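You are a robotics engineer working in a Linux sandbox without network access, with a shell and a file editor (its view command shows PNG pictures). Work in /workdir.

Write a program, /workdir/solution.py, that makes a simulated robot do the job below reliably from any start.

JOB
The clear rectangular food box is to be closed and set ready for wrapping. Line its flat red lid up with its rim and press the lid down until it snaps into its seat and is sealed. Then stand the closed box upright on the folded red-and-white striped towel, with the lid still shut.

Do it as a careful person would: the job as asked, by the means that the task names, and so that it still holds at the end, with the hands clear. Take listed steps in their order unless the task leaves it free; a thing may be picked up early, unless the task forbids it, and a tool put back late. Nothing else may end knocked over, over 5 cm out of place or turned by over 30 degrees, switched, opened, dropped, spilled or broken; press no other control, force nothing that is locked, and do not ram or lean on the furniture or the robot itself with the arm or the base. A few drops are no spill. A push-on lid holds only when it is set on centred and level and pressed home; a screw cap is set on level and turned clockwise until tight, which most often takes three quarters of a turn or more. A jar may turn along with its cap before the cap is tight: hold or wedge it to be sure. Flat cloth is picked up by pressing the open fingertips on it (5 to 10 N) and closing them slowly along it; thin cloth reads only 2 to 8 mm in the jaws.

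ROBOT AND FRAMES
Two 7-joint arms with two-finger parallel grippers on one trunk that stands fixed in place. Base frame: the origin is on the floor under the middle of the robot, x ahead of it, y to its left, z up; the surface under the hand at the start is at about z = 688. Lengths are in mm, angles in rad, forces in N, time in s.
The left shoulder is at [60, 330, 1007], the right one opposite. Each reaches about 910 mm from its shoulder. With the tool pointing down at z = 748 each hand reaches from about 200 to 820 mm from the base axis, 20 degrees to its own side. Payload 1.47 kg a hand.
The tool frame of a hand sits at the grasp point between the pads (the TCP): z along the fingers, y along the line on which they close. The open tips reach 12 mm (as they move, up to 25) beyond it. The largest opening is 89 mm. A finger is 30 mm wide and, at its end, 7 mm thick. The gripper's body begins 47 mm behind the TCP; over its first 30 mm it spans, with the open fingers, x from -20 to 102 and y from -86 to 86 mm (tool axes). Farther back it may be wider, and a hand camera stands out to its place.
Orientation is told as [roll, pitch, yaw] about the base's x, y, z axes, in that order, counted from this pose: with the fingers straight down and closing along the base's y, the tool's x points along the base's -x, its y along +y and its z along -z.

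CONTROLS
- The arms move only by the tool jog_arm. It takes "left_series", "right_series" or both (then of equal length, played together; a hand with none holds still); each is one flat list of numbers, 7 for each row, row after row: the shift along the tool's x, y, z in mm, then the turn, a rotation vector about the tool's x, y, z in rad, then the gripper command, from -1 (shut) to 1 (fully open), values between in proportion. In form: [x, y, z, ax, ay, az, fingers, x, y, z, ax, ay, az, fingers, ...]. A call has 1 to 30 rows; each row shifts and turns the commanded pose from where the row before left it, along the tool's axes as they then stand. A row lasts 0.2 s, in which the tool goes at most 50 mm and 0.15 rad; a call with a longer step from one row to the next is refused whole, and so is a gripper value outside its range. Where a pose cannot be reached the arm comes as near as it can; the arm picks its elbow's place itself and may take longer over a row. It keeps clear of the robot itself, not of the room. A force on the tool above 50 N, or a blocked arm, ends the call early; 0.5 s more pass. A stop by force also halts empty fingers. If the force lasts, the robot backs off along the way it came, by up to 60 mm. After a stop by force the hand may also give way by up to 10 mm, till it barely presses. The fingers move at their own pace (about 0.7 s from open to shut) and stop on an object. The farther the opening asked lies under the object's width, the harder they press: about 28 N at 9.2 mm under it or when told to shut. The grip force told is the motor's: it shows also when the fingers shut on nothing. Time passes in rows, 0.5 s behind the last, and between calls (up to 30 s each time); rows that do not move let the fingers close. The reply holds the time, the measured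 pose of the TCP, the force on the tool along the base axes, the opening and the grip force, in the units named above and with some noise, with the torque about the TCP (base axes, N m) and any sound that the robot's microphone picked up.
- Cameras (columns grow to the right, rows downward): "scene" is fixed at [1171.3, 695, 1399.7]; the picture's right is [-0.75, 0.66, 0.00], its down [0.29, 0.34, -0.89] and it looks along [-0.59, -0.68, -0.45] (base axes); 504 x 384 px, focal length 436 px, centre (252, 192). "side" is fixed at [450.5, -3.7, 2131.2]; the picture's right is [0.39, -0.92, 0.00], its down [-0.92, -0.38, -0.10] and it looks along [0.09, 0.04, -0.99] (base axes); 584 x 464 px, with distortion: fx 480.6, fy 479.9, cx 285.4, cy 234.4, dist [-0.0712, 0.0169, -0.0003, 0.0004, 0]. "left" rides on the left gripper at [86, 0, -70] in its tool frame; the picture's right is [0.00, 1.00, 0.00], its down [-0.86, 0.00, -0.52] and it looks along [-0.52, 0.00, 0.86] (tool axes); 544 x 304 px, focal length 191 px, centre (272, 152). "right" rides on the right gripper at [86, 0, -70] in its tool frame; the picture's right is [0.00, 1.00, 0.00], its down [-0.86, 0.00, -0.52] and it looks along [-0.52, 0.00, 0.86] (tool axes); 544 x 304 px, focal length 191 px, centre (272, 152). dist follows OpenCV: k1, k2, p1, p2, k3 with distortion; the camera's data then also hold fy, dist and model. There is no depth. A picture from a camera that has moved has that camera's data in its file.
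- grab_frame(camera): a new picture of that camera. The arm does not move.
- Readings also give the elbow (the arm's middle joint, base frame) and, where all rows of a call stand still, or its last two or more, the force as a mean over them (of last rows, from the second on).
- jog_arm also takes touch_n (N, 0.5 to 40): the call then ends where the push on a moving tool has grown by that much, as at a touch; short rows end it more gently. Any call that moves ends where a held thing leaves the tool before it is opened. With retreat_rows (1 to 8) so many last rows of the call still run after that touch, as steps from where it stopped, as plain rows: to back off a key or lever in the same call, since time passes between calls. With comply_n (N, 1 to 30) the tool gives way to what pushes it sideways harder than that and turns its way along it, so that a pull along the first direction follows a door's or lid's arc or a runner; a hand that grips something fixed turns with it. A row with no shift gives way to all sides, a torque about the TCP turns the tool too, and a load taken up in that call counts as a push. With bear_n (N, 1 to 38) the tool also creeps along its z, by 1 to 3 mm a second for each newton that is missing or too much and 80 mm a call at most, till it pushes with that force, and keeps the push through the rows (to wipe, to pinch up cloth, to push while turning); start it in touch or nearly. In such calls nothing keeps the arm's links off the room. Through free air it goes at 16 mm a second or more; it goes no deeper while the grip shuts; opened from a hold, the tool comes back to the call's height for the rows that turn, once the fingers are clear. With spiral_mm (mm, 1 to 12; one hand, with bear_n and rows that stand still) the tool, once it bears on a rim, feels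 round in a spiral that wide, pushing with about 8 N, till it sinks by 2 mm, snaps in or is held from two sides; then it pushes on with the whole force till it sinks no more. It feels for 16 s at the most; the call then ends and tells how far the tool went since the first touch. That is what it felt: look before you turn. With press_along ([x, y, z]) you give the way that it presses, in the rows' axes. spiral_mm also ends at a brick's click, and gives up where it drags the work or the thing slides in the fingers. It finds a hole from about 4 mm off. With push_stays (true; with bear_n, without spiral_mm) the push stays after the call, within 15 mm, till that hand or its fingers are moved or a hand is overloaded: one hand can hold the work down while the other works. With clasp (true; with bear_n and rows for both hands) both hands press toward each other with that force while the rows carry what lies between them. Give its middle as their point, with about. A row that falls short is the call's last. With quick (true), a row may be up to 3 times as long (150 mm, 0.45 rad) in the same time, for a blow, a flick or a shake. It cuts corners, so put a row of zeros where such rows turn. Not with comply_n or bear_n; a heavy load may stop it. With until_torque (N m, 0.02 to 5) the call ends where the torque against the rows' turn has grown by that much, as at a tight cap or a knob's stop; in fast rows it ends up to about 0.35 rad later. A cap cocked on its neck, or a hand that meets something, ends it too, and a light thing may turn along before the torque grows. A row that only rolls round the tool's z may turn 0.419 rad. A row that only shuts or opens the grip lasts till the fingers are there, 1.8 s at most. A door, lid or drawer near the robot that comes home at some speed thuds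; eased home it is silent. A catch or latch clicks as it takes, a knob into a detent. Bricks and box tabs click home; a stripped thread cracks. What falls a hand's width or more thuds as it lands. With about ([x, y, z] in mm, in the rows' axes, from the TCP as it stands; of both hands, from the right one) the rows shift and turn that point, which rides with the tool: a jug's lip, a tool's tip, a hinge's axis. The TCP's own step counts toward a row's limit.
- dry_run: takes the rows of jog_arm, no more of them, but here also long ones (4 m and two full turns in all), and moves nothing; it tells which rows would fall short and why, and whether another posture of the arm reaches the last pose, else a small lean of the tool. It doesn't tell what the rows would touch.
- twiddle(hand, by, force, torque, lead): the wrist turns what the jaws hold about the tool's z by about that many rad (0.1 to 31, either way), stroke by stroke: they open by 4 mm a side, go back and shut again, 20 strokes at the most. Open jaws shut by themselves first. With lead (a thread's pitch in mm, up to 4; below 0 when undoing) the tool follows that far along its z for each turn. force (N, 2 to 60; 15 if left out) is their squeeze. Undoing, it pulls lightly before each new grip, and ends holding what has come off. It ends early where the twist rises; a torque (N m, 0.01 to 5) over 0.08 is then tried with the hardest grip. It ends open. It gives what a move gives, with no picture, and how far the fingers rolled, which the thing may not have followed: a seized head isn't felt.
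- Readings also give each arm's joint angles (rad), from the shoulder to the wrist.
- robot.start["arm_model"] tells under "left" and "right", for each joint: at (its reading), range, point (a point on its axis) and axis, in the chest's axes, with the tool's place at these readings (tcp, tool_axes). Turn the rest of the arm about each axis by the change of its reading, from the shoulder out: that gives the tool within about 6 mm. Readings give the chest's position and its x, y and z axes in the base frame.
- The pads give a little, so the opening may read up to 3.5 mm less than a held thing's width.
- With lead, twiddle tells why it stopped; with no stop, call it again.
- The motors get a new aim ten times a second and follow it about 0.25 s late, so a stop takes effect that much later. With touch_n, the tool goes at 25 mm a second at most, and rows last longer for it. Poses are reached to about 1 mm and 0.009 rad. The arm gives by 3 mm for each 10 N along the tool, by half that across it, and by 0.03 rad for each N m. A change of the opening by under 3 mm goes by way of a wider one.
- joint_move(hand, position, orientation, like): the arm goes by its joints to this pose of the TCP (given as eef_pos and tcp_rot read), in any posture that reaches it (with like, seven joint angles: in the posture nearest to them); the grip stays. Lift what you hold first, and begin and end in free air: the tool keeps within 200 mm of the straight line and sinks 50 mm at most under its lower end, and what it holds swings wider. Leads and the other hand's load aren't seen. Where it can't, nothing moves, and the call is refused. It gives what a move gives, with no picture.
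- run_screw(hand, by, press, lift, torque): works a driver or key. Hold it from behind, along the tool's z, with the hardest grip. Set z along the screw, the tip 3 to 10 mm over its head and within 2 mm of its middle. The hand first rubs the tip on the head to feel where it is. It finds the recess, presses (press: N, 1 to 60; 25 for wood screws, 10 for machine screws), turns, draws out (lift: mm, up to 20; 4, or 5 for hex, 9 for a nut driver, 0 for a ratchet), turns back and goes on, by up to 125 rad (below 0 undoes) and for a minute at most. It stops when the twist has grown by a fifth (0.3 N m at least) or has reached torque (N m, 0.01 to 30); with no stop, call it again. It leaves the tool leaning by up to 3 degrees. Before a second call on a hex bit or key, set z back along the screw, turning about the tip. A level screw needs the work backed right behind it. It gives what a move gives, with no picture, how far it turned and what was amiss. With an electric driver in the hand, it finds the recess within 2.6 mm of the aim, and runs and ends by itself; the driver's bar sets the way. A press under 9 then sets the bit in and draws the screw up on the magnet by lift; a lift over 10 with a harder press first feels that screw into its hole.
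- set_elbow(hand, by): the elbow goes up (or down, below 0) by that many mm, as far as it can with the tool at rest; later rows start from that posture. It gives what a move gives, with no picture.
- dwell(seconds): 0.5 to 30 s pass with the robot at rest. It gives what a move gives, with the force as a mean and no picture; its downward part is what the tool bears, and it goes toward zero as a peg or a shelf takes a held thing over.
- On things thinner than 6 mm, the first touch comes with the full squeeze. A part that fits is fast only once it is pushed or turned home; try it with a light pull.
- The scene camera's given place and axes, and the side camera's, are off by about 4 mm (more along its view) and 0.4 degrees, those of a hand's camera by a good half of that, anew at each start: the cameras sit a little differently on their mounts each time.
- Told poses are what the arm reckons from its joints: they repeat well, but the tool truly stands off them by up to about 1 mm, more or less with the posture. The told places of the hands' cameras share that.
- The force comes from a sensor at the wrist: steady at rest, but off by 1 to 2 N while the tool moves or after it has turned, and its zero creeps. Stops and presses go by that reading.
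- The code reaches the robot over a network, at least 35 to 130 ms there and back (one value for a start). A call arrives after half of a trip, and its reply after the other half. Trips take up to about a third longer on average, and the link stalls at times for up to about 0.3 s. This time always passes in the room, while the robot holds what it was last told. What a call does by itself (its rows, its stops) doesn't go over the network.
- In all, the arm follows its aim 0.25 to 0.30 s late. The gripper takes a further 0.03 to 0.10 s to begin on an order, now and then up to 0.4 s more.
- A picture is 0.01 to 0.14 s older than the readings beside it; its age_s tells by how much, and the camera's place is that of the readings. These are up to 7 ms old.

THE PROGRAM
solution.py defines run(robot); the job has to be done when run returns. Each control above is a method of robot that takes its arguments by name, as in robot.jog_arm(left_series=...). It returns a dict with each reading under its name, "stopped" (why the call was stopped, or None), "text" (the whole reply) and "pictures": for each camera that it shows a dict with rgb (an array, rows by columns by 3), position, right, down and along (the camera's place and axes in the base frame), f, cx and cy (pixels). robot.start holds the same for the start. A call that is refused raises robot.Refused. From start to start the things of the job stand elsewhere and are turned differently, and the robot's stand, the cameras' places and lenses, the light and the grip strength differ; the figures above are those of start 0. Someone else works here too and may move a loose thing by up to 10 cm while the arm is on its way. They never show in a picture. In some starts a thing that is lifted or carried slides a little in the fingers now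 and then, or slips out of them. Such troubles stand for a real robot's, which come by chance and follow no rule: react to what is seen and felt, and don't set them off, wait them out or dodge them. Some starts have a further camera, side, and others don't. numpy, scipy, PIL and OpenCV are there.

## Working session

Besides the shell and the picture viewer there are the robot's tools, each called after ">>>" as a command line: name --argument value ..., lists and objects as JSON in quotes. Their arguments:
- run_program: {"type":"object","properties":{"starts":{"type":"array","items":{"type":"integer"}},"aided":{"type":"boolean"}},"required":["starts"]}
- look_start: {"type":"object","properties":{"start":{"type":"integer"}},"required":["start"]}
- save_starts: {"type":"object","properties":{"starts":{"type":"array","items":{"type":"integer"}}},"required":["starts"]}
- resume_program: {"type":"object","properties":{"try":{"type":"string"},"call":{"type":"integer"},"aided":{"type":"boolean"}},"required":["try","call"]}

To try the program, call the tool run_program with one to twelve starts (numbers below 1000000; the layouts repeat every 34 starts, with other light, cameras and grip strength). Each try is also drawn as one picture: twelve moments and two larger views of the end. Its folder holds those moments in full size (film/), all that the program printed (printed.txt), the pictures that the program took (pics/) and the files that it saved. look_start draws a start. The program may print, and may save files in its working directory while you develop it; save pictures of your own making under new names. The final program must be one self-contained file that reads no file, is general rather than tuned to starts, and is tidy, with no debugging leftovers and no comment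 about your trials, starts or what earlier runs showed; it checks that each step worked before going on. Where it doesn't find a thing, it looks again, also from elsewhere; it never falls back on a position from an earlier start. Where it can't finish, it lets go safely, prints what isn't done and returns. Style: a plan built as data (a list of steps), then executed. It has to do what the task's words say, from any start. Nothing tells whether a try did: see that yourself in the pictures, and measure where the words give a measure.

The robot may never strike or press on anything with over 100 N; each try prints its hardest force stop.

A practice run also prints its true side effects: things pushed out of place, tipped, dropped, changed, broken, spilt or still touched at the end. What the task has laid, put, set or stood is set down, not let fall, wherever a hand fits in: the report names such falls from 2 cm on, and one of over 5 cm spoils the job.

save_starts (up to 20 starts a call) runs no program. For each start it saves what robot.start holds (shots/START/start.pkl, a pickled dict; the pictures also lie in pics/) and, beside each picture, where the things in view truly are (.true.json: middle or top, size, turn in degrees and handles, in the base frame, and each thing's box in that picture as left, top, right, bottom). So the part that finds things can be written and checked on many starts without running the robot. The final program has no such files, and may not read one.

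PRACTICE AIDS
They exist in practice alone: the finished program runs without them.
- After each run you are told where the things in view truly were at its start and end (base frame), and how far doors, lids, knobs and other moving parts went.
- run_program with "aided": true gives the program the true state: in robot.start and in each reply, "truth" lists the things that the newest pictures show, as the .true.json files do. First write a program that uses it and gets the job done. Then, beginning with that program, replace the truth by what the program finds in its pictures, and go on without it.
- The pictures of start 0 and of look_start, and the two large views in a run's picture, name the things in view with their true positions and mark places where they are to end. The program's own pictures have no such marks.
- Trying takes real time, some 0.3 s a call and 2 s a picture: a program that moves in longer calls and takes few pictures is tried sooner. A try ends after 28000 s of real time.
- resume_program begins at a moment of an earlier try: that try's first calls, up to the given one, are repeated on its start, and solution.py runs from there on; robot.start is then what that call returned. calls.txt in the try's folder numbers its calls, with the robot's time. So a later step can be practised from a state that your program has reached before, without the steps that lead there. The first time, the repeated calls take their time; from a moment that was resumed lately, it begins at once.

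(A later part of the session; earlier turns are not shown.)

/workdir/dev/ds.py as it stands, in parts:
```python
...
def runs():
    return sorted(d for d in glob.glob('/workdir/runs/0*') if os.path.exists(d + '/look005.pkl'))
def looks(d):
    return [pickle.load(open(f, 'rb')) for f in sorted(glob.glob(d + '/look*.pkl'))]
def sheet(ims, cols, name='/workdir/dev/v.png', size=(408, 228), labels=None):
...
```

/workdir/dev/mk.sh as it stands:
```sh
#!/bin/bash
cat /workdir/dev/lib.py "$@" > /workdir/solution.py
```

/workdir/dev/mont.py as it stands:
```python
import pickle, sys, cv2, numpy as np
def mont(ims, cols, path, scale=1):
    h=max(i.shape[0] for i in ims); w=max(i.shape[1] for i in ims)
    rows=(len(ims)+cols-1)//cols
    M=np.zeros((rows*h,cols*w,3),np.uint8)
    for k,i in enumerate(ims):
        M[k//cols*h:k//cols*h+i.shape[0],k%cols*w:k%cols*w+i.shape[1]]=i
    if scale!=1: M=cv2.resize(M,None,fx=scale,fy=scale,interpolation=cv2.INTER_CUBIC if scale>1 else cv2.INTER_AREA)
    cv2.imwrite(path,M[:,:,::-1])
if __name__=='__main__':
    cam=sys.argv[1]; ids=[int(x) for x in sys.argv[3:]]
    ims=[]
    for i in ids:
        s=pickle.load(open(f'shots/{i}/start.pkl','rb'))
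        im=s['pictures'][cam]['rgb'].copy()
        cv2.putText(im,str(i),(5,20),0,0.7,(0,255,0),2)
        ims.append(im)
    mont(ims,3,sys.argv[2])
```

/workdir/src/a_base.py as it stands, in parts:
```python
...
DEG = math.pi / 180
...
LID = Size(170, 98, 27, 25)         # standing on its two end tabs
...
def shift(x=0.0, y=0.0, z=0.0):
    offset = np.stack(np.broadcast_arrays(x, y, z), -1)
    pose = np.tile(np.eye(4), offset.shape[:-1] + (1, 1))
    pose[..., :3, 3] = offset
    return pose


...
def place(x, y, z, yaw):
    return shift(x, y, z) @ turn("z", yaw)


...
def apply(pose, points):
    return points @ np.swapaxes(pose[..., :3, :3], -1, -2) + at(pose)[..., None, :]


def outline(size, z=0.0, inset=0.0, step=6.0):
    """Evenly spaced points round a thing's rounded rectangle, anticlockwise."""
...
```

```bash
cd /workdir && cat src/e_steps.py; cat dev/ds.py dev/k1.py
```

```text
# ------------------------------------------------------------------------------------------- steps

# The clasped lid's way onto the rim: x, y, its skirt's height over the rim, pitch and roll (degrees).
# The fit is too close to aim at. So a low tab, a low side of the skirt and a low end of it are in
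# turn hooked outside the rim, and push the light box into line while the lid comes level.
HOOK_TAB = [(-8, 0, 12, -5, 0), (6, 0, 12, -5, 0), (11, 0, 5, 0, 0)]
HOOK_SKIRT = [(10.5, -7, 5, 0, 0), (10.5, -7, 1.5, 1, 8), (10.5, 8, 1, 1, 8), (10.5, 12, -2, 2.5, 0),
              (7.5, 13, -2.5, 2.5, 0), (6, 14, -5.5, 0, 0)]
LOOKOUTS = [(0, 50), (0, 20), (-35, 45), (35, 45), (0, 65)]     # a hand's bearing and lean (degrees)


def over_rim(x, y, height, pitch, roll):
    return shift(x, y, BOX.height + height) @ turn("y", pitch * DEG) @ turn("x", roll * DEG) @ shift(z=-TAB_DROP)


def other(hand):
    return HANDS[1 - HANDS.index(hand)]


class Job:
    """What is known about the things, and the steps of the plan."""

    def __init__(self, robot):
        self.rig = Rig(robot)
        self.chains = self.rig.chains
        self.eyes = Eyes(self.rig)
        self.counter = self.lid = self.box = self.towel = None
        self.lid_home = None        # where the lid was picked up from the counter
        self.refused_snap = False   # pressing did not shut the lid as it lies now
        self.holding = None         # "rim", "lid" or "body"
        self.grips = {}             # the poses of the hands that are at a thing, in that thing's frame
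        self.span = None            # the clasping hands' distance
        self.swivel = None          # the closed box's turn on its way to the towel
        self.droop = None           # the gripped box's pose, relative to where it would be if level

    # ---- what holds

    def sealed(self):
        return any("snap" in sound for sound in self.rig.sounds)

    def lid_is_on(self):
        return self.lid[2, 3] > self.counter + SEAT / 2

    def lid_is_level(self):
        return tilt_of(self.lid) < 4 * DEG and abs(self.lid[2, 3] - SEAT - self.standing_box()[2, 3]) < 6

    def lid_is_askew(self):
        return self.lid_is_on() and not self.sealed() and (self.refused_snap or not self.lid_is_level())

    def box_is_placed(self):
        ends = self.box @ turn("z", np.array([0, math.pi]))
        return (clearance(self.box, self.lid, self.towel) > 8
                and np.isfinite(workable(self.chains, ends, self.lid, self.towel)).any())

    def box_is_on_towel(self):
        return apart(self.box, self.towel) < 25 and self.lid_is_level()

    def standing_box(self):
        on_towel = outside(at(self.box), self.towel, TOWEL) < 0
        return levelled(self.box, self.counter + TOWEL.height * on_towel)

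    def carry_plan(self):
        """The closed box's frame for the body grip and its turn on the way; None if there is none."""
        ends = self.standing_box() @ turn("z", np.array([0, math.pi]))
        swivels, costs = plan_carry(self.chains, ends, self.towel, self.lid_home)
        if np.isfinite(costs.min()) and self.lid_is_level():
            return ends[costs.argmin()], swivels[costs.argmin()]
        return None

    # ---- looking

    def see(self, name, hands, moved=math.inf):
        """Find a thing anew; it is a setback if it is gone or over `moved` from where it was."""
        before = getattr(self, name)
        pose = self.eyes.find(name, self.eyes.take(hands), before, self)
        if pose is None:
            raise Setback("the %s is not to be seen" % name)
        setattr(self, name, pose)
        if name == "lid" and self.lid_is_on() and self.holding != "lid":
            self.box = pose @ shift(z=-SEAT)
        if name != "towel" and drift(pose, before) > moved:
            raise Setback("the %s is %.0f mm from where it was" % (name, drift(pose, before)))
        return pose

    def inspect(self, name):
        """Take a close look at a thing from above."""
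        hand, view = plan_view(self.chains, self.eyes.mounts, levelled(getattr(self, name), self.counter))
        self.park(other(hand))
        self.rig.opening[hand] = OPEN
        self.rig.travel({hand: view})
        return self.see(name, [hand])

    def survey(self):
        for azimuth, lean in LOOKOUTS:
            self.rig.opening = dict.fromkeys(HANDS, OPEN)
            self.rig.travel({hand: self.lookout(hand, azimuth, lean) for hand in HANDS})
            if self.eyes.survey(self.eyes.take(HANDS), self):
                return
        raise Setback("the lid, the box and the towel are not all to be seen")

    # ---- getting out of the way

    def lookout(self, hand, azimuth=0, lean=LOOKOUTS[0][1]):
        return self.chains[hand].shoulder @ turn("z", azimuth * DEG) @ shift(330, 0, 230) @ AHEAD @ turn("y", lean * DEG)

    def rise(self, hand, height):
        """Go up until the TCP is that high over the counter, toward the shoulder if it is far out."""
        pose = self.rig.pose(hand)
        if self.counter is None or pose[2, 3] > self.counter + height - 5:
            return
        inward = (at(self.chains[hand].shoulder) - at(pose))[:2] / apart(self.chains[hand].shoulder, pose)
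        pulls = np.arange(0, 161, 40)
        goals = shift(*np.outer(inward, pulls), self.counter + height - pose[2, 3]) @ pose
        self.rig.move({hand: [goals[best(strain(self.chains[hand].room([goals])) + 0.2 * pulls)[0]]]})

    def park(self, hand):
        rest = self.lookout(hand)
        if self.rig.miss(hand, rest) > 10:
            self.rise(hand, 180)
            if abs(self.rig.now[hand + "_joint angles"][4]) > 0.9:
                self.rig.swing(hand, rest)
            else:
                self.rig.travel({hand: rest})

    def let_go(self):
        """Set down whatever is held and draw the hands away from the things."""
        if self.holding == "lid":
            self.put_lid_back()
        elif self.holding == "body":
            self.lower_box()
        elif self.holding == "rim":
            self.release_rim()
        for hand in list(self.grips):
            del self.grips[hand]
            self.rig.move({hand: [backed(self.rig.pose(hand), 60)]}, 15)
        for hand in HANDS:
            self.rise(hand, 150)
        for hand in HANDS:
            self.park(hand)

    # ---- the open box

    def slide_box(self):
        self.inspect("box")
        for _ in range(4):
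            if self.box_is_placed():
                return
            goal = work_place(self.chains, self.box, self.lid, self.towel)
            hand, taken, carried, path = plan_slide(self.chains, self.box, goal, self.lid)
            self.pinch_rim(hand, taken)
            lifted = [pose @ shift(z=3) for pose in path]
            self.rig.move({hand: [pose @ taken for pose in lifted[:2]] + [pose @ carried for pose in lifted[2:]]}, 20)
            self.rig.move({hand: [path[-1] @ carried]}, 2)
            self.release_rim()
            self.box = path[-1]
            self.inspect("box")
        raise Setback("the box does not come to stand where both arms reach it")

    def pinch_rim(self, hand, grip):
        self.park(other(hand))
        self.rig.opening[hand] = 40
        self.rig.travel({hand: backed(self.box @ grip, 60)})
        box = self.see("box", [hand], 20)
        self.grips = {hand: grip}
        self.rig.move({hand: [backed(box @ grip, 36)]}, 15)
        if self.rig.feel({hand: [box @ grip]}):
            raise Setback("a finger met something on its way to the box's wall")
        self.see("box", [hand], 12)
        self.holding = "rim"
        self.rig.fingers(hand, 0)
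        if not 2 < self.rig.width(hand) < 14:
            raise Setback("the box's wall is not between the fingers")

    def release_rim(self):
        hand, = self.grips
        self.rig.fingers(hand, 30)
        self.holding, self.grips = None, {}
        self.rig.move({hand: [backed(self.rig.pose(hand), 60)]}, 15)

    # ---- the lid

    def clasp_lid(self):
        leans = plan_clasp(self.chains, self.lid_home, levelled(self.box, self.counter)[None])[0]
        on_box = self.lid_is_on()

        def hands(gap, z):
            lid = leftward(levelled(self.lid, self.lid[2, 3] if on_box else self.counter))
            return {hand: [lid @ clasp_grip(hand, leans[hand][0], gap, z)] for hand in HANDS}

        self.rig.opening = dict.fromkeys(HANDS, 0)
        for hand in HANDS:
            self.rig.travel({hand: hands(20, 75 - 30 * on_box)[hand][0]})
        self.see("lid", HANDS, 25)
        self.rig.move(hands(12, 26), 20)
        self.see("lid", HANDS, 8)
        self.grips = dict.fromkeys(HANDS)
        if self.rig.feel(hands(10, 0)):
            raise Setback("a finger met something beside the lid")
        self.see("lid", HANDS, 6)
        self.rig.move(hands(0, 0), 2)
        self.span = apart(*map(self.rig.pose, HANDS))
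        self.hold_lid({hand: [self.rig.pose(hand)] for hand in HANDS}, 10)
        self.lid = between(*(self.rig.pose(hand) @ np.linalg.inv(clasp_grip(hand, leans[hand][0])) for hand in HANDS), 0.5)
        self.holding, self.grips = "lid", {hand: np.linalg.inv(self.lid) @ self.rig.pose(hand) for hand in HANDS}

    def hold_lid(self, paths, step):
        middle = sum(at(self.rig.pose(hand)) for hand in HANDS) / 2
        done = self.rig.clasp(paths, middle, step)
        pressing = min(np.linalg.norm(self.rig.force(hand)) for hand in HANDS) > 3
        if not pressing or abs(apart(*map(self.rig.pose, HANDS)) - self.span) > 8:
            self.spread_hands()
            raise Setback("the lid is not between the hands")
        if not done or max(self.rig.miss(hand, paths[hand][-1]) for hand in HANDS) > 12:
            raise Setback("the hands could not carry the lid on")

    def carry_lid(self, poses, step=7):
        self.hold_lid({hand: [pose @ self.grips[hand] for pose in poses] for hand in HANDS}, step)
        self.lid = poses[-1]

    def ferry_lid(self, goal):
        """Carry the lid on at its height, in legs short enough for one call each."""
        start = self.lid
        for share in np.linspace(0, 1, math.ceil(drift(start, goal) / 110) + 1)[1:]:
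            self.carry_lid([between(start, goal, share)])

    def spread_hands(self):
        poses = {hand: self.rig.pose(hand) for hand in HANDS}
        self.holding, self.grips = None, {}
        middle = sum(map(at, poses.values())) / 2
        out = {hand: (at(pose) - middle) * [1, 1, 0] / np.linalg.norm(at(pose) - middle) for hand, pose in poses.items()}
        self.rig.move({hand: [shift(*14 * out[hand]) @ poses[hand]] for hand in HANDS}, 4)
        self.rig.move({hand: [shift(*22 * out[hand] + [0, 0, 45]) @ poses[hand]] for hand in HANDS}, 20)

    def put_lid_back(self):
        self.lid = between(*(self.rig.pose(hand) @ np.linalg.inv(self.grips[hand]) for hand in HANDS), 0.5)
        if apart(self.lid, self.lid_home) > 10:
            self.carry_lid([levelled(self.lid, self.counter + LID_LIFT)])
            self.ferry_lid(levelled(self.lid_home, self.counter + LID_LIFT))
        self.carry_lid([levelled(self.lid_home, self.counter + 2)])
        self.spread_hands()

    def take_lid_off(self):
        self.clasp_lid()
        self.put_lid_back()
        self.refused_snap = False
        self.see("lid", HANDS, 30)

    def lift_lid(self):
        self.lid_home = leftward(levelled(self.lid, self.counter))
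        self.clasp_lid()
        self.lid_home = self.lid
        self.carry_lid([self.lid @ shift(z=LID_LIFT)], 10)

    def seat_lid(self):
        level = self.lid_home[2, 3]
        self.ferry_lid(levelled(leftward(self.box), level) @ PEEP)
        felt = between(*(self.rig.pose(hand) @ np.linalg.inv(self.grips[hand]) for hand in HANDS), 0.5)
        box, lid = leftward(self.see("box", HANDS, 25)), self.see("lid", HANDS, 10)
        if tilt_of(lid) > 6 * DEG:
            raise Setback("the lid has tipped between the hands")
        self.grips = {hand: np.linalg.inv(levelled(lid, felt[2, 3])) @ felt @ self.grips[hand] for hand in HANDS}
        free = np.array([self.rig.force(hand)[2] for hand in HANDS])

        def loads():
            return np.array([self.rig.force(hand)[2] for hand in HANDS]) - free

        box = levelled(box, level)
        self.carry_lid([box @ over_rim(-8, 0, 22, -5, 0)])
        self.carry_lid([box @ over_rim(*point) for point in HOOK_TAB], 2)
        if loads().max() > 3:
            raise Setback("a tab of the lid came down on the rim")
        for first in (0, 3):
            self.carry_lid([box @ over_rim(*point) for point in HOOK_SKIRT[first:first + 3]], 2)
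        for _ in range(3):
            if loads().max() > 2.5:     # the end that is down draws the box along, in under the caught one
                box = box @ shift(4 * np.sign(loads()[0] - loads()[1]), 2)
                self.carry_lid([box @ over_rim(*HOOK_SKIRT[-1])], 1)
        if loads().max() > 2.5:
            raise Setback("the lid caught on the rim")
        self.carry_lid([box @ NUDGE @ shift(z=1)], 1)
        self.spread_hands()
        self.see("lid", HANDS)
        if self.lid_is_askew() or not self.lid_is_on():
            raise Setback("the lid does not lie level on the rim")

    def touch_lid(self, hand, opening, touch):
        """Bring the fingertips down on the lid's middle; `touch` is about where they will meet it."""
        self.park(other(hand))
        self.rig.opening[hand] = opening
        self.rig.travel({hand: shift(z=50) @ touch})
        before = self.lid
        touch = shift(*(at(self.see("lid", [hand], 20)) - at(before))[:2]) @ touch
        self.grips = {hand: None}
        self.rig.move({hand: [shift(z=14) @ touch]}, 20)
        if not self.rig.feel({hand: [shift(z=-10) @ touch]}, 1.5, 2):
            raise Setback("the fingers did not meet the lid")

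    def leave_lid(self, hand):
        self.grips = {}
        self.rig.move({hand: [shift(z=50) @ self.rig.pose(hand)]}, 20)
        self.see("lid", [hand])

    def press_lid(self):
        index, poses, cost = plan_press(self.chains, levelled(self.lid, self.counter + SEAT)[None])
        if not np.isfinite(cost[0]):
            raise Setback("no hand reaches the lid's middle")
        hand = HANDS[index[0]]
        self.touch_lid(hand, 0, poses[0])
        level = self.rig.pose(hand)[2, 3] - TIP - PANEL - NUDGE[2, 3]
        for force in (20, 32):
            self.rig.play({hand: self.rig.still(hand, 8)}, bear_n=force)
            if self.sealed():
                break
        else:
            self.refused_snap = True
            raise Setback("the lid did not snap shut")
        if abs(level - self.counter) < 8:
            self.counter = level
        self.leave_lid(hand)

    # ---- the closed box

    def drag_box(self):
        start = levelled(self.box, self.counter)
        hand, grip, goal = plan_drag(self.chains, start, self.towel, self.lid_home)
        self.touch_lid(hand, 70, levelled(self.box, self.box[2, 3]) @ grip)
        grip = np.linalg.inv(levelled(self.box, self.counter)) @ self.rig.pose(hand)
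        rows = self.rig.rows({hand: [goal @ grip]}, 6)[hand]
        self.rig.play({hand: self.rig.still(hand, 3) + rows}, bear_n=5)
        self.lid = goal @ shift(z=SEAT)
        self.leave_lid(hand)

    def take_box(self):
        hand = nearest_hand(self.chains, self.towel)
        for each in HANDS:
            self.park(each)
        self.see("towel", HANDS)
        plan = self.carry_plan()
        if plan is None:
            raise Setback("the closed box cannot be gripped where it stands")
        planned, self.swivel = plan

        def grip():
            return facing(self.standing_box(), planned) @ BODY_GRIP

        self.rig.swing(hand, shift(z=130) @ backed(grip(), REACH_IN))
        self.rig.opening[hand] = OPEN
        self.see("lid", [hand], 25)
        if self.rig.feel({hand: [backed(grip(), REACH_IN)]}, 5, 6):
            raise Setback("the hand met something on its way down")
        self.see("lid", [hand], 10)
        self.grips = {hand: BODY_GRIP}
        self.rig.move({hand: [backed(grip(), REACH_IN - 12)]}, 10)
        if self.rig.feel({hand: [grip()]}):
            raise Setback("a finger met something on its way round the box")
        self.see("lid", [hand], 8)
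        self.rig.fingers(hand, 0)
        self.holding, self.droop = "body", np.eye(4)
        self.grips = {hand: np.linalg.inv(facing(self.standing_box(), planned)) @ self.rig.pose(hand)}
        self.check_hold()

    def check_hold(self):
        """Make sure that the closed box is in the jaws, and allow for how it sits in them now.
        Returns how far its lowest corner hangs below where a level box's would be."""
        (hand, grip), = self.grips.items()
        tool = self.rig.pose(hand)
        if not 62 < self.rig.width(hand) < 86:
            raise Setback("the box is not in the jaws")
        self.lid = tool @ np.linalg.inv(grip) @ self.droop @ shift(z=SEAT)
        box = self.see("lid", [hand]) @ shift(z=-SEAT)
        pads = np.linalg.solve(box, tool[:, 3])[:3]
        print('      pads', pads, tilt_of(box) / DEG, self.rig.width(hand))
        if tilt_of(box) > 22 * DEG or np.linalg.norm(pads - at(BODY_GRIP)) > 20:
            raise Setback("the box has slipped too far in the jaws")
        level = place(*at(tool), yaw_of(box)) @ shift(*-pads)
        self.grips, self.droop = {hand: np.linalg.inv(level) @ tool}, np.linalg.inv(level) @ box
        return -apply(self.droop, outline(BOX, inset=10))[:, 2].min()

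    def stand_box(self):
        hand, = self.grips
        start, sag = self.standing_box(), 0
        for leg in (0, 1, 2, 3, 3, 3):
            pose = carry_path(start, self.towel, self.lid_home, self.swivel)[leg]
            self.rig.move({hand: [shift(z=sag) @ pose @ self.grips[hand]]}, 30)
            sag = self.check_hold()
            self.see("towel", HANDS)
            if leg == 3 and apart(self.box, self.towel) < 12:
                break
        self.lower_box()

    def lower_box(self):
        """Press the box down, which also levels it in the jaws, and draw the open fingers out."""
        (hand, grip), = self.grips.items()
        pose = self.rig.pose(hand)
        self.rig.feel({hand: [shift(z=self.counter + 16 - pose[2, 3]) @ pose]}, 2, 8)
        self.rig.fingers(hand, OPEN)
        self.holding, self.grips = None, {}
        box = self.rig.pose(hand) @ np.linalg.inv(grip)
        self.lid = box @ shift(z=SEAT)
        self.rig.move({hand: [box @ shift(-50, 0, 2) @ grip]}, 8)
        self.rig.move({hand: [box @ shift(-85, 0, 15) @ grip]}, 15)
        self.see("lid", [hand])

    def finish(self):
        self.let_go()
        self.see("lid", HANDS)
        self.see("towel", HANDS)
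        if not self.box_is_on_towel():
            raise Setback("the box does not stand upright in the middle of the towel")


Step = namedtuple("Step", "task action needed")

PLAN = [
    Step("find the lid, the box and the towel", Job.survey, lambda job: True),
    Step("take the lid off again, as it lies askew", Job.take_lid_off, Job.lid_is_askew),
    Step("slide the box to where both arms reach", Job.slide_box, lambda job: not job.lid_is_on()),
    Step("pick up the lid", Job.lift_lid, lambda job: not job.lid_is_on()),
    Step("line the lid up with the rim", Job.seat_lid, lambda job: job.holding == "lid"),
    Step("press the lid home", Job.press_lid, lambda job: not job.sealed()),
    Step("draw the closed box to where it can be gripped", Job.drag_box,
         lambda job: not job.box_is_on_towel() and job.carry_plan() is None),
    Step("pick up the closed box", Job.take_box, lambda job: not job.box_is_on_towel()),
    Step("stand the box on the towel", Job.stand_box, lambda job: job.holding == "body"),
    Step("clear the hands and check the result", Job.finish, lambda job: True),
]
ROUNDS = 6


def run(robot):
    job = Job(robot)
    for _ in range(ROUNDS):
        try:
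            for index, step in enumerate(PLAN):
                if step.needed(job):
                    print("%6.1f s  %s" % (job.rig.now["clock"], step.task))
                    step.action(job)
            print("Done: the closed box stands on the towel.")
            return
        except (Setback, robot.Refused) as trouble:
            print("          setback: %s" % trouble)
        for _ in range(3):
            try:
                job.let_go()
                break
            except (Setback, robot.Refused) as trouble:
                print("          setback while letting go: %s" % trouble)
    print("Not done: " + "; ".join(step.task for step in PLAN[index:]))
import pickle, glob, os, re, numpy as np, cv2
def runs():
    return sorted(d for d in glob.glob('/workdir/runs/0*') if os.path.exists(d + '/look005.pkl'))
def looks(d):
    return [pickle.load(open(f, 'rb')) for f in sorted(glob.glob(d + '/look*.pkl'))]
def sheet(ims, cols, name='/workdir/dev/v.png', size=(408, 228), labels=None):
    t = []
    for i, im in enumerate(ims):
        s = min(size[0] / im.shape[1], size[1] / im.shape[0]); r = cv2.resize(im, None, fx=s, fy=s, interpolation=cv2.INTER_AREA if s < 1 else cv2.INTER_NEAREST)
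        c = np.zeros((size[1], size[0], 3), np.uint8); c[:r.shape[0], :r.shape[1]] = r[:size[1], :size[0]] if r.ndim == 3 else r[:size[1], :size[0], None]
        if labels: cv2.putText(c, str(labels[i]), (3, 13), 0, 0.45, (255, 255, 0), 1)
        t.append(c)
    while len(t) % cols: t.append(np.zeros_like(t[0]))
    cv2.imwrite(name, np.vstack([np.hstack(t[i:i + cols]) for i in range(0, len(t), cols)])[..., ::-1])
exec(open('/workdir/dev/lib.py').read()); exec(open('/workdir/dev/kin.py').read())
import cv2, sys
sys.path.insert(0,'/workdir/dev')
from mont import mont
def proj(c,P):
    d=np.atleast_2d(P)-c['position']; z=d@c['along']; x=d@c['right']/z; y=d@c['down']/z
    if 'dist' in c:
        k1,k2,p1,p2,k3=c['dist']; r=x*x+y*y; s=1+k1*r+k2*r*r; x,y=x*s,y*s
    return np.c_[c['f']*x+c['cx'],c.get('fy',c['f'])*y+c['cy']],z
ims=[]
for i,cam in ((4,'scene'),(4,'side'),(11,'side'),(12,'side')):
    s=pickle.load(open(f'/workdir/shots/{i}/start.pkl','rb')); c=s['pictures'][cam]; im=cv2.resize(c['rgb'],None,fx=1.4,fy=1.4)
    for h in ('left','right'):
        ch=Chain(s['arm_model'][h],np.array(s['chest position']),s['chest axes'])
        p,R,P,W=ch.forward(s[h+'_joint angles'])
        if cam=='scene': print(h,p,s[h+'_eef_pos'])
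        pts=[(P[1],55),(P[3],55),(P[5],45),(P[6],40),(P[6]-97*R[:,2],42),(P[5]+60*W[5],45),(P[5]-60*W[5],45),(p-100*R[:,2],38)]
        for k,(x,r) in enumerate(pts):
            uv,z=proj(c,x); cv2.circle(im,tuple(np.int32(uv[0]*1.4)),int(r*c['f']/z[0]*1.4),[(0,255,0),(255,0,0),(0,0,255)][0 if k not in (5,6) else k-4],1)
    ims.append(im)
mont(ims,2,'/workdir/dev/v.png')
```

```bash
cd /workdir && ls . src dev runs | head -150; cat src/mk.sh; cat start0/pics/000_scene.true.json 2>/dev/null | head -50; ls shots | head -40
```

```text
.:
dev
pics
runs
shots
solution.py
src
start0

dev:
c1.png
c2.png
clasp.py
crop.py
ds.py
e1.py
e10.py
e11.py
e12.py
e13.py
e14.py
e15.py
e16.py
e17.py
e2.py
e3.py
e4.py
e5.py
e6.py
e7.py
e8.py
e9.py
k1.py
k2.py
k3.py
kin.py
kin2.py
lib.py
m_scene.png
m_side.png
mk.sh
mont.py
p1.py
q1.py
summ.py
v.png
view.py
x1.py
x2.py
x3.py

runs:
002_start0
003_start0
004_start0
005_start0
005_start1
005_start2
005_start5
006_start0
006_start2
007_start13
008_start13
009_start13
010_start0
011_start1
012_start1
013_start1
014_start1
015_start1
016_start1
017_start1
018_start1
019_start1
020_start1
021_start0
021_start3
022_start0
022_start3
023_start0
023_start18
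023_start3
024_start1
024_start10
024_start11
024_start12
024_start13
024_start2
024_start4
024_start5
024_start6
024_start8
025_start4
026_start13
027_start1
028_start11
028_start13
028_start14
028_start15
028_start16
028_start17
028_start19
028_start7
028_start9

src:
a_base.py
b_aided.py
c_arms.py
d_plan.py
e_steps.py
mk.sh
z_debug.py
#!/bin/bash
cd /workdir/src; cat a_base.py $1 c_arms.py d_plan.py e_steps.py $2 > /workdir/solution.py; python -m pyflakes /workdir/solution.py 2>/dev/null; python -c "import ast;ast.parse(open('/workdir/solution.py').read())"
0
1
10
11
12
13
14
15
16
17
18
19
2
3
4
5
6
7
8
9
```

```bash
cd /workdir && cat > dev/s1.py <<'E'
import sys; sys.path.insert(0,'/workdir/dev')
from ds import *
R=runs()
ims=[];lab=[]
for d in [R[i] for i in (7,9,12,17,21)]:
    L=pickle.load(open(d+'/look001.pkl','rb'))
    for c in ('left','right','scene','side'):
        ims.append(L['pics'][c]['rgb']); lab.append(os.path.basename(d)+c)
sheet(ims,4,labels=lab,size=(480,300))
E
python dev/s1.py
```

```text
(no output)
```

View /workdir/dev/v.png

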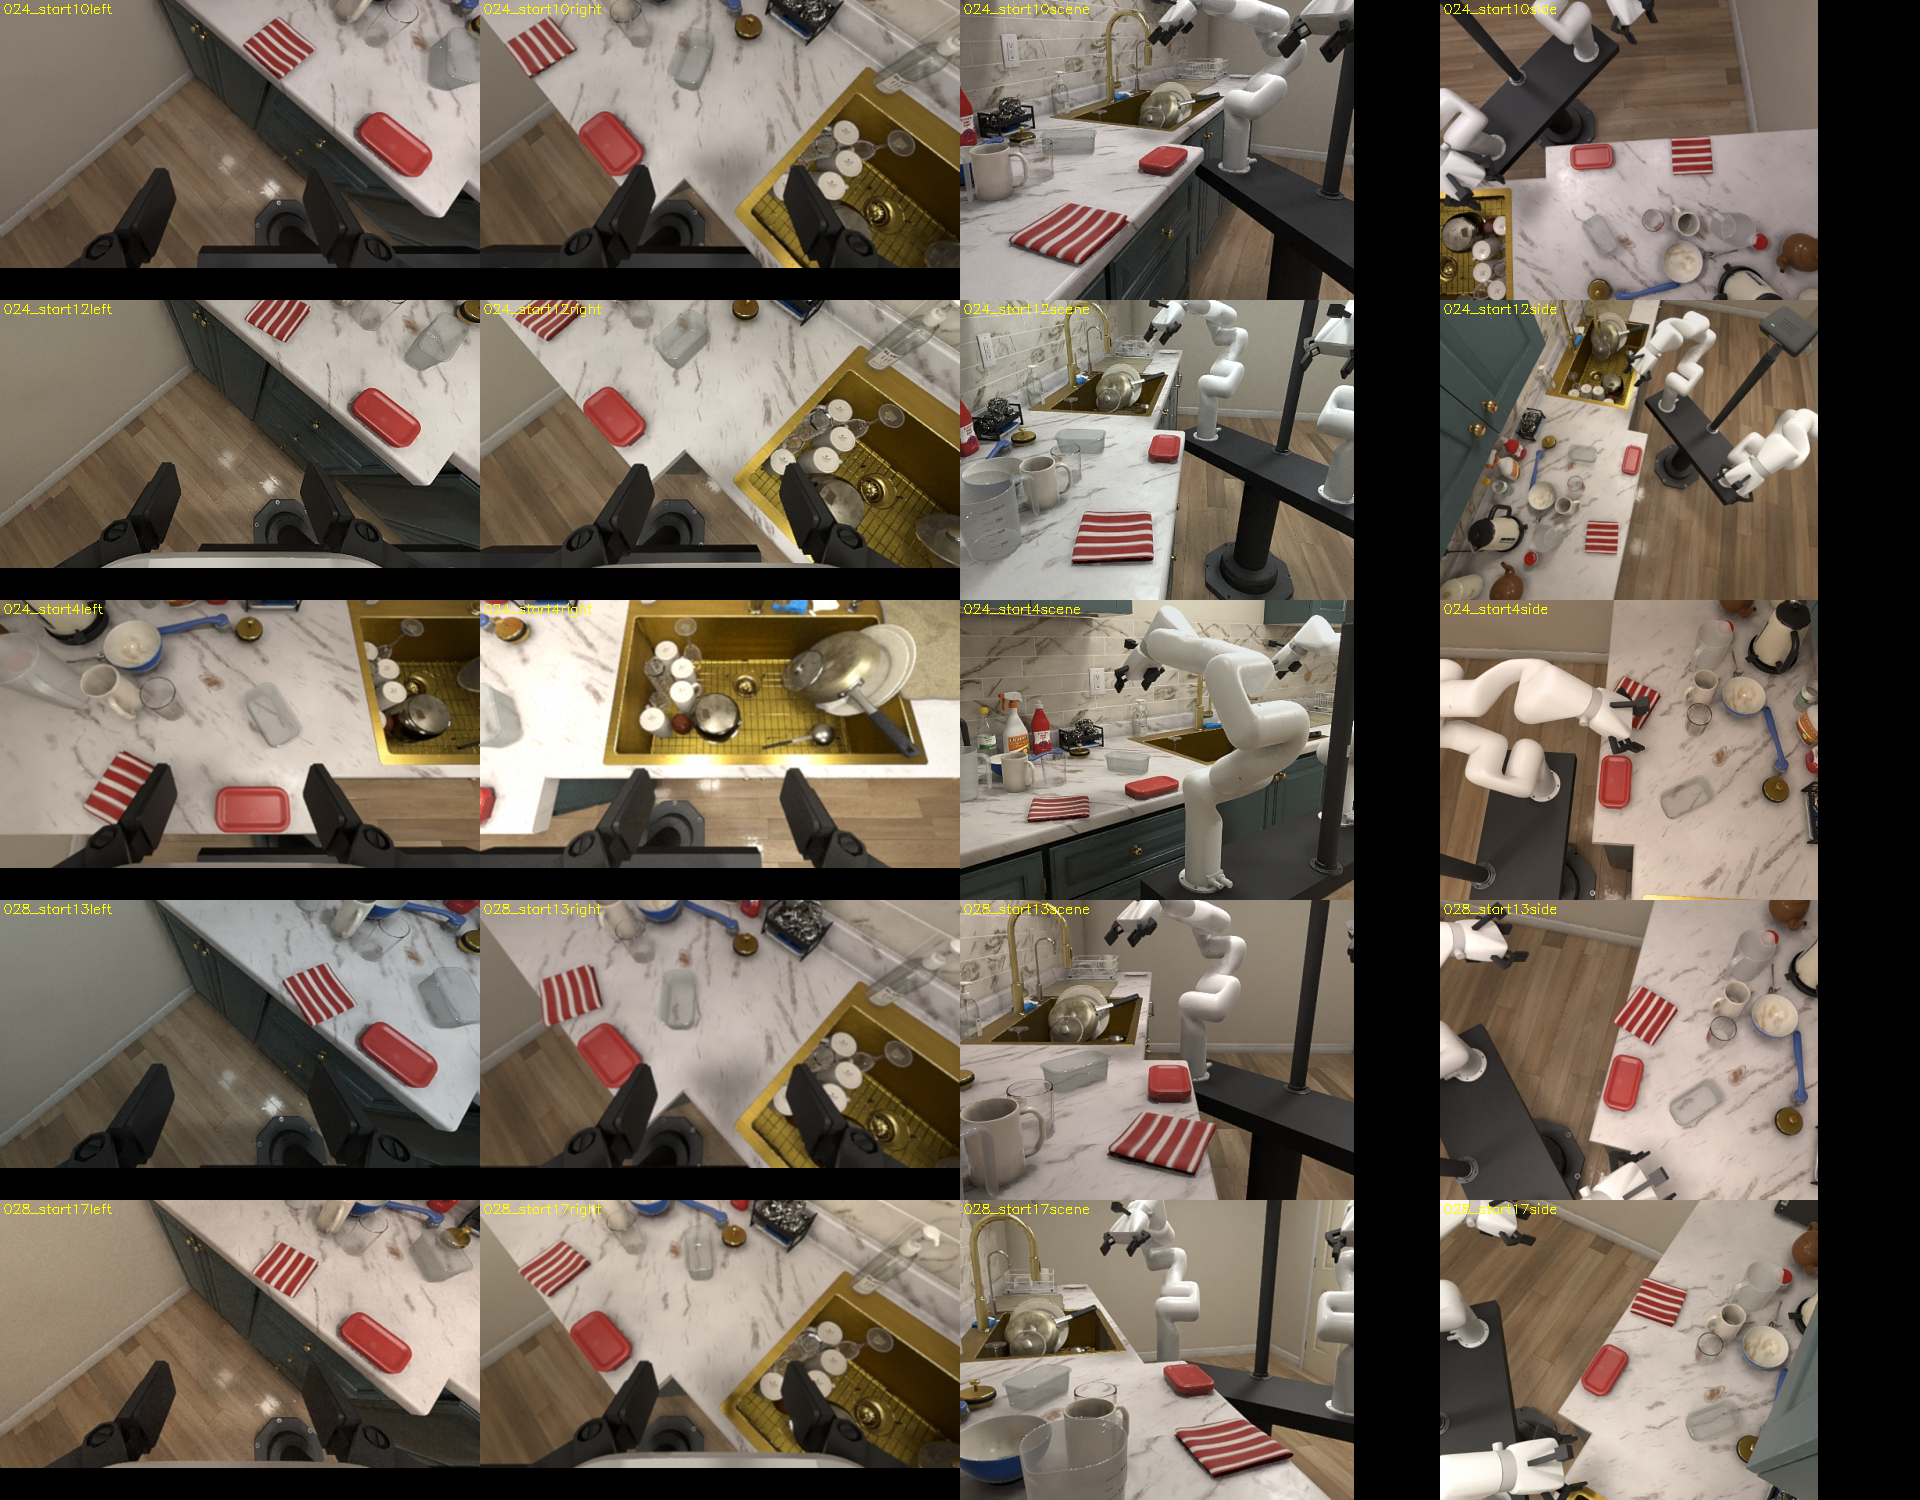

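```bash
cd /workdir && cat > dev/s2.py <<'E'
import sys; sys.path.insert(0,'/workdir/dev')
from ds import *
R=runs()
d=R[int(sys.argv[1])]
L=looks(d)
ims=[];lab=[]
for i,l in enumerate(L):
    for c in ('left','right'):
        if c in l['pics']:
            ims.append(l['pics'][c]['rgb']); lab.append('%d %s %s %s'%(i+1,l['what'],c,l['holding']))
sheet(ims,6,labels=lab,size=(326,182))
E
python dev/s2.py 18
```

```text
(no output)
```

View /workdir/dev/v.png

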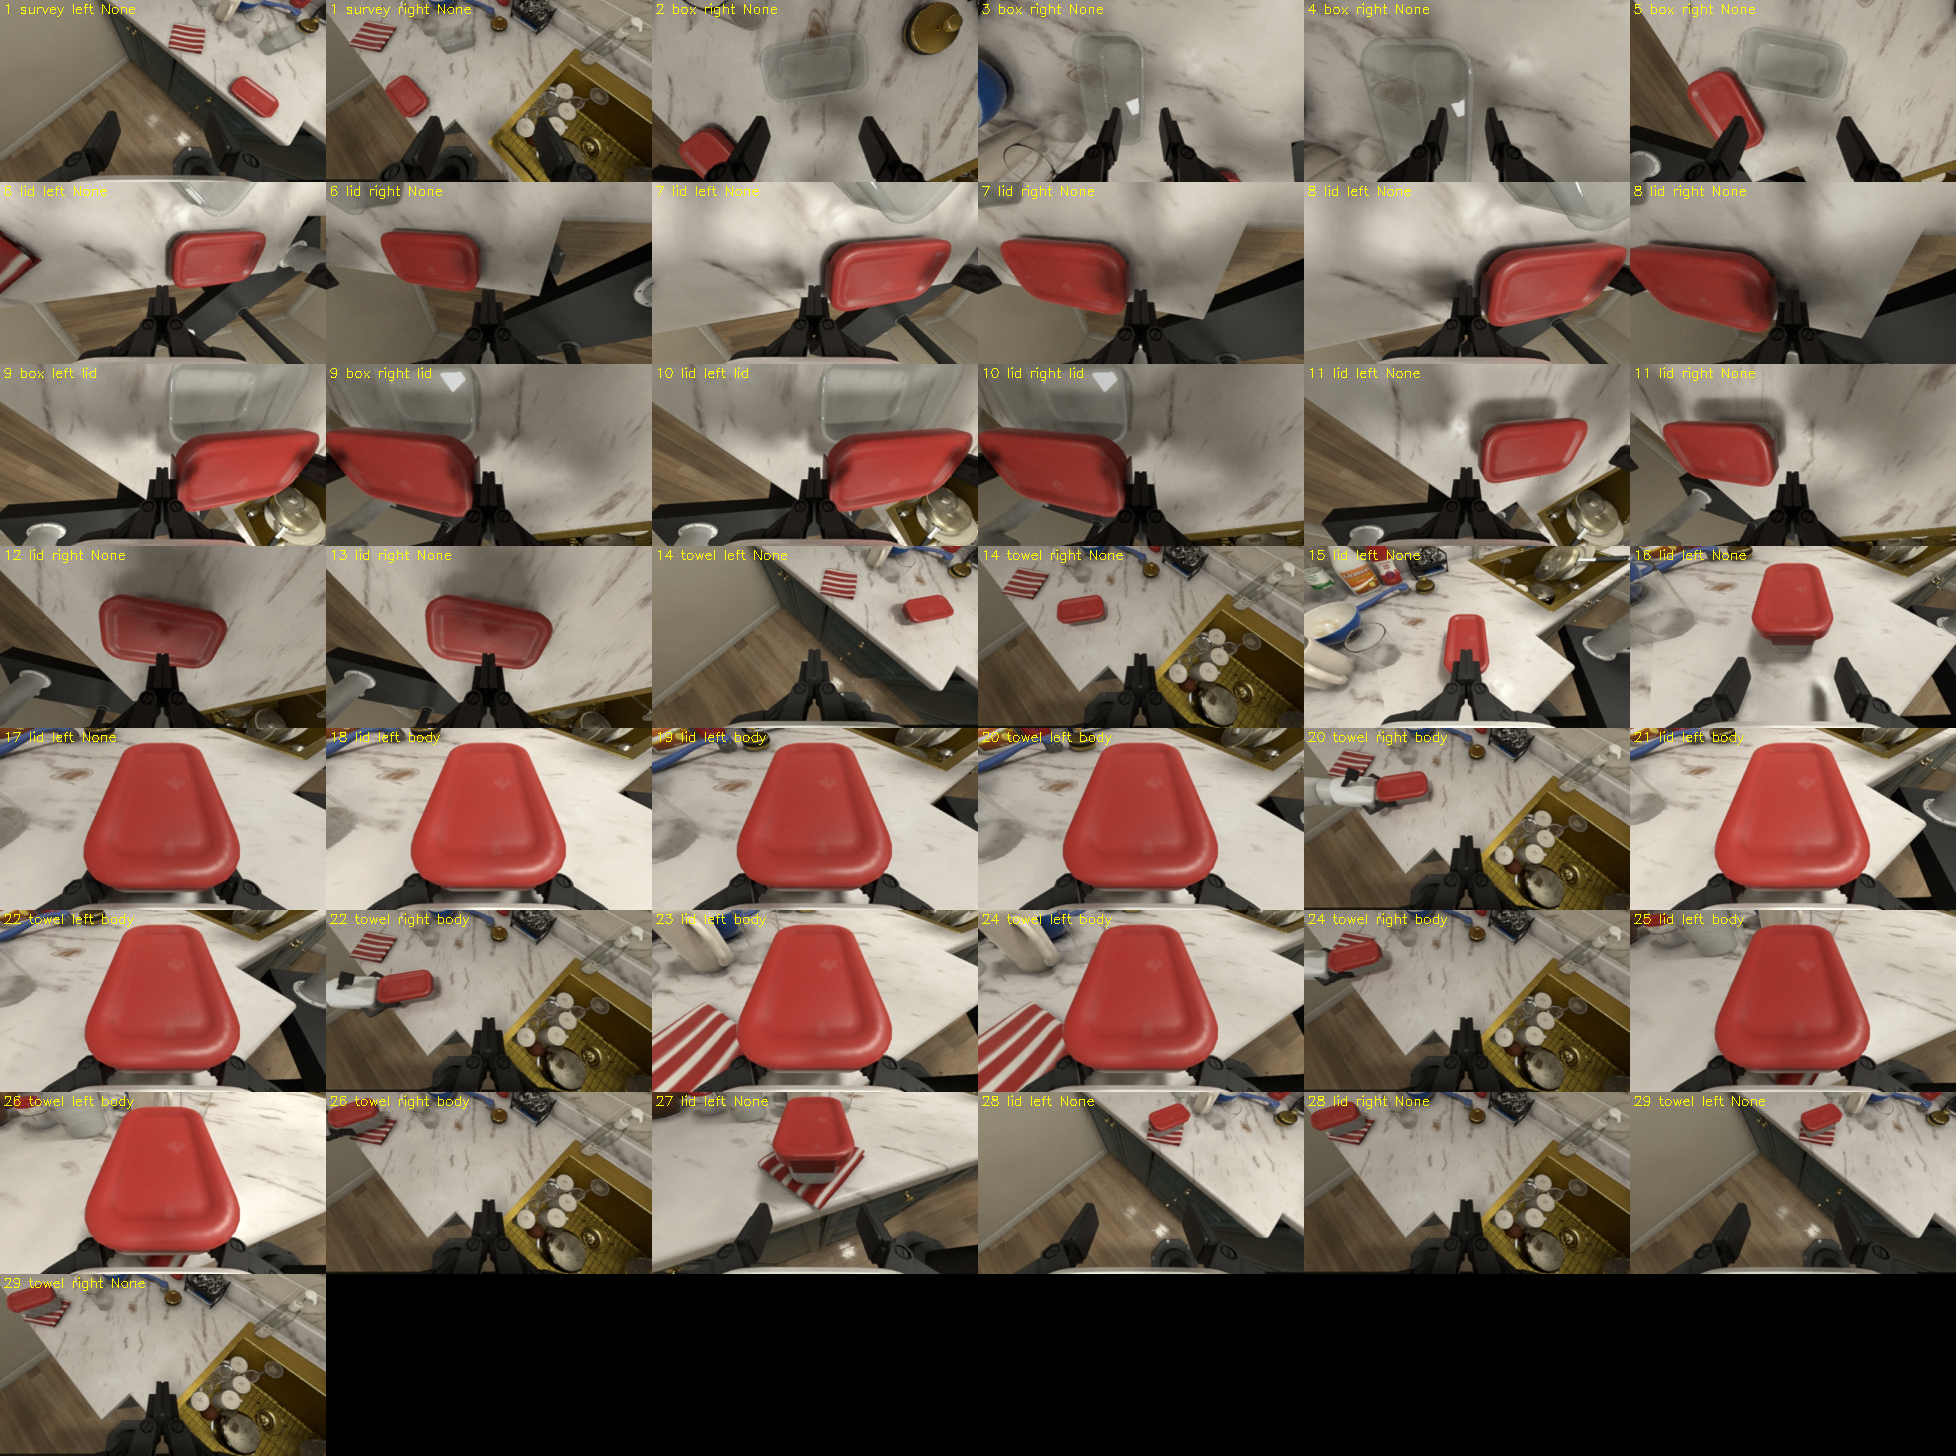

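```bash
cd /workdir && cat > dev/base.py <<'E'
import sys; sys.path.insert(0,'/workdir/dev')
from ds import *
exec(open('/workdir/src/a_base.py').read())
np.set_printoptions(precision=2, suppress=True, linewidth=200)
def true(l, name):
    T=l['truth']; t = T[name]
    z = {'lid': t['centre'][2] - 18.5, 'box': t['centre'][2] - 30.5, 'towel': 910}[name]
    pose = place(*t['centre'], t['yaw'] * DEG)
    axis = np.array([1.0, 0, 0])
    if name == 'lid' and T['box']:
        up = np.subtract(t['centre'], T['box']['centre'])
        if np.linalg.norm(up) < 40 and np.hypot(*up[:2]) > 0: axis = pose[:3, :3].T @ np.array([-up[1], up[0], 0]) / np.hypot(*up[:2])
    tilt = np.eye(4); tilt[:3, :3] = Rotation.from_rotvec(axis * t['tilt'] * DEG * (t['tilt'] > 2)).as_matrix()
    return pose @ tilt @ shift(z=z - t['centre'][2])
def proj(c,P):
    d=np.asarray(P)-c['position']; z=d@c['along']; x=d@c['right']/z; y=d@c['down']/z
    if 'dist' in c:
        k1,k2,p1,p2,k3=c['dist']; r=x*x+y*y; s=1+k1*r+k2*r*r; x,y=x*s,y*s
    return np.stack([c['f']*x+c['cx'],c.get('fy',c['f'])*y+c['cy']],-1)
E
cat > dev/s3.py <<'E'
exec(open('/workdir/dev/base.py').read())
R=runs(); ims=[];lab=[]
for k,i,c in ((18,8,'left'),(18,16,'left'),(18,10,'right'),(18,18,'left'),(10,7,'right'),(10,16,'left')):
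    l=looks(R[k])[i-1]; p=l['pics'][c]; S=2
    im=cv2.resize(p['rgb'],None,fx=S,fy=S,interpolation=cv2.INTER_CUBIC)
    T=true(l,'lid')
    for z,ins,col in ((10,0,(0,255,0)),(20,0,(0,255,255)),(27,6,(0,0,255))):
        for u in proj(p,apply(T,outline(LID,z,ins))): cv2.circle(im,tuple(np.int32((u+.5)*S-.5)),1,col,-1)
    for u in proj(p,apply(T,np.array([[sx*85,y,0] for sx in(-1,1) for y in (-24,24)]))): cv2.circle(im,tuple(np.int32((u+.5)*S-.5)),2,(255,255,0),-1)
    ims.append(im);lab.append('%d %d'%(k,i))
sheet(ims,2,labels=lab,size=(1000,560))
E
python dev/s3.py
```

```text
(no output)
```

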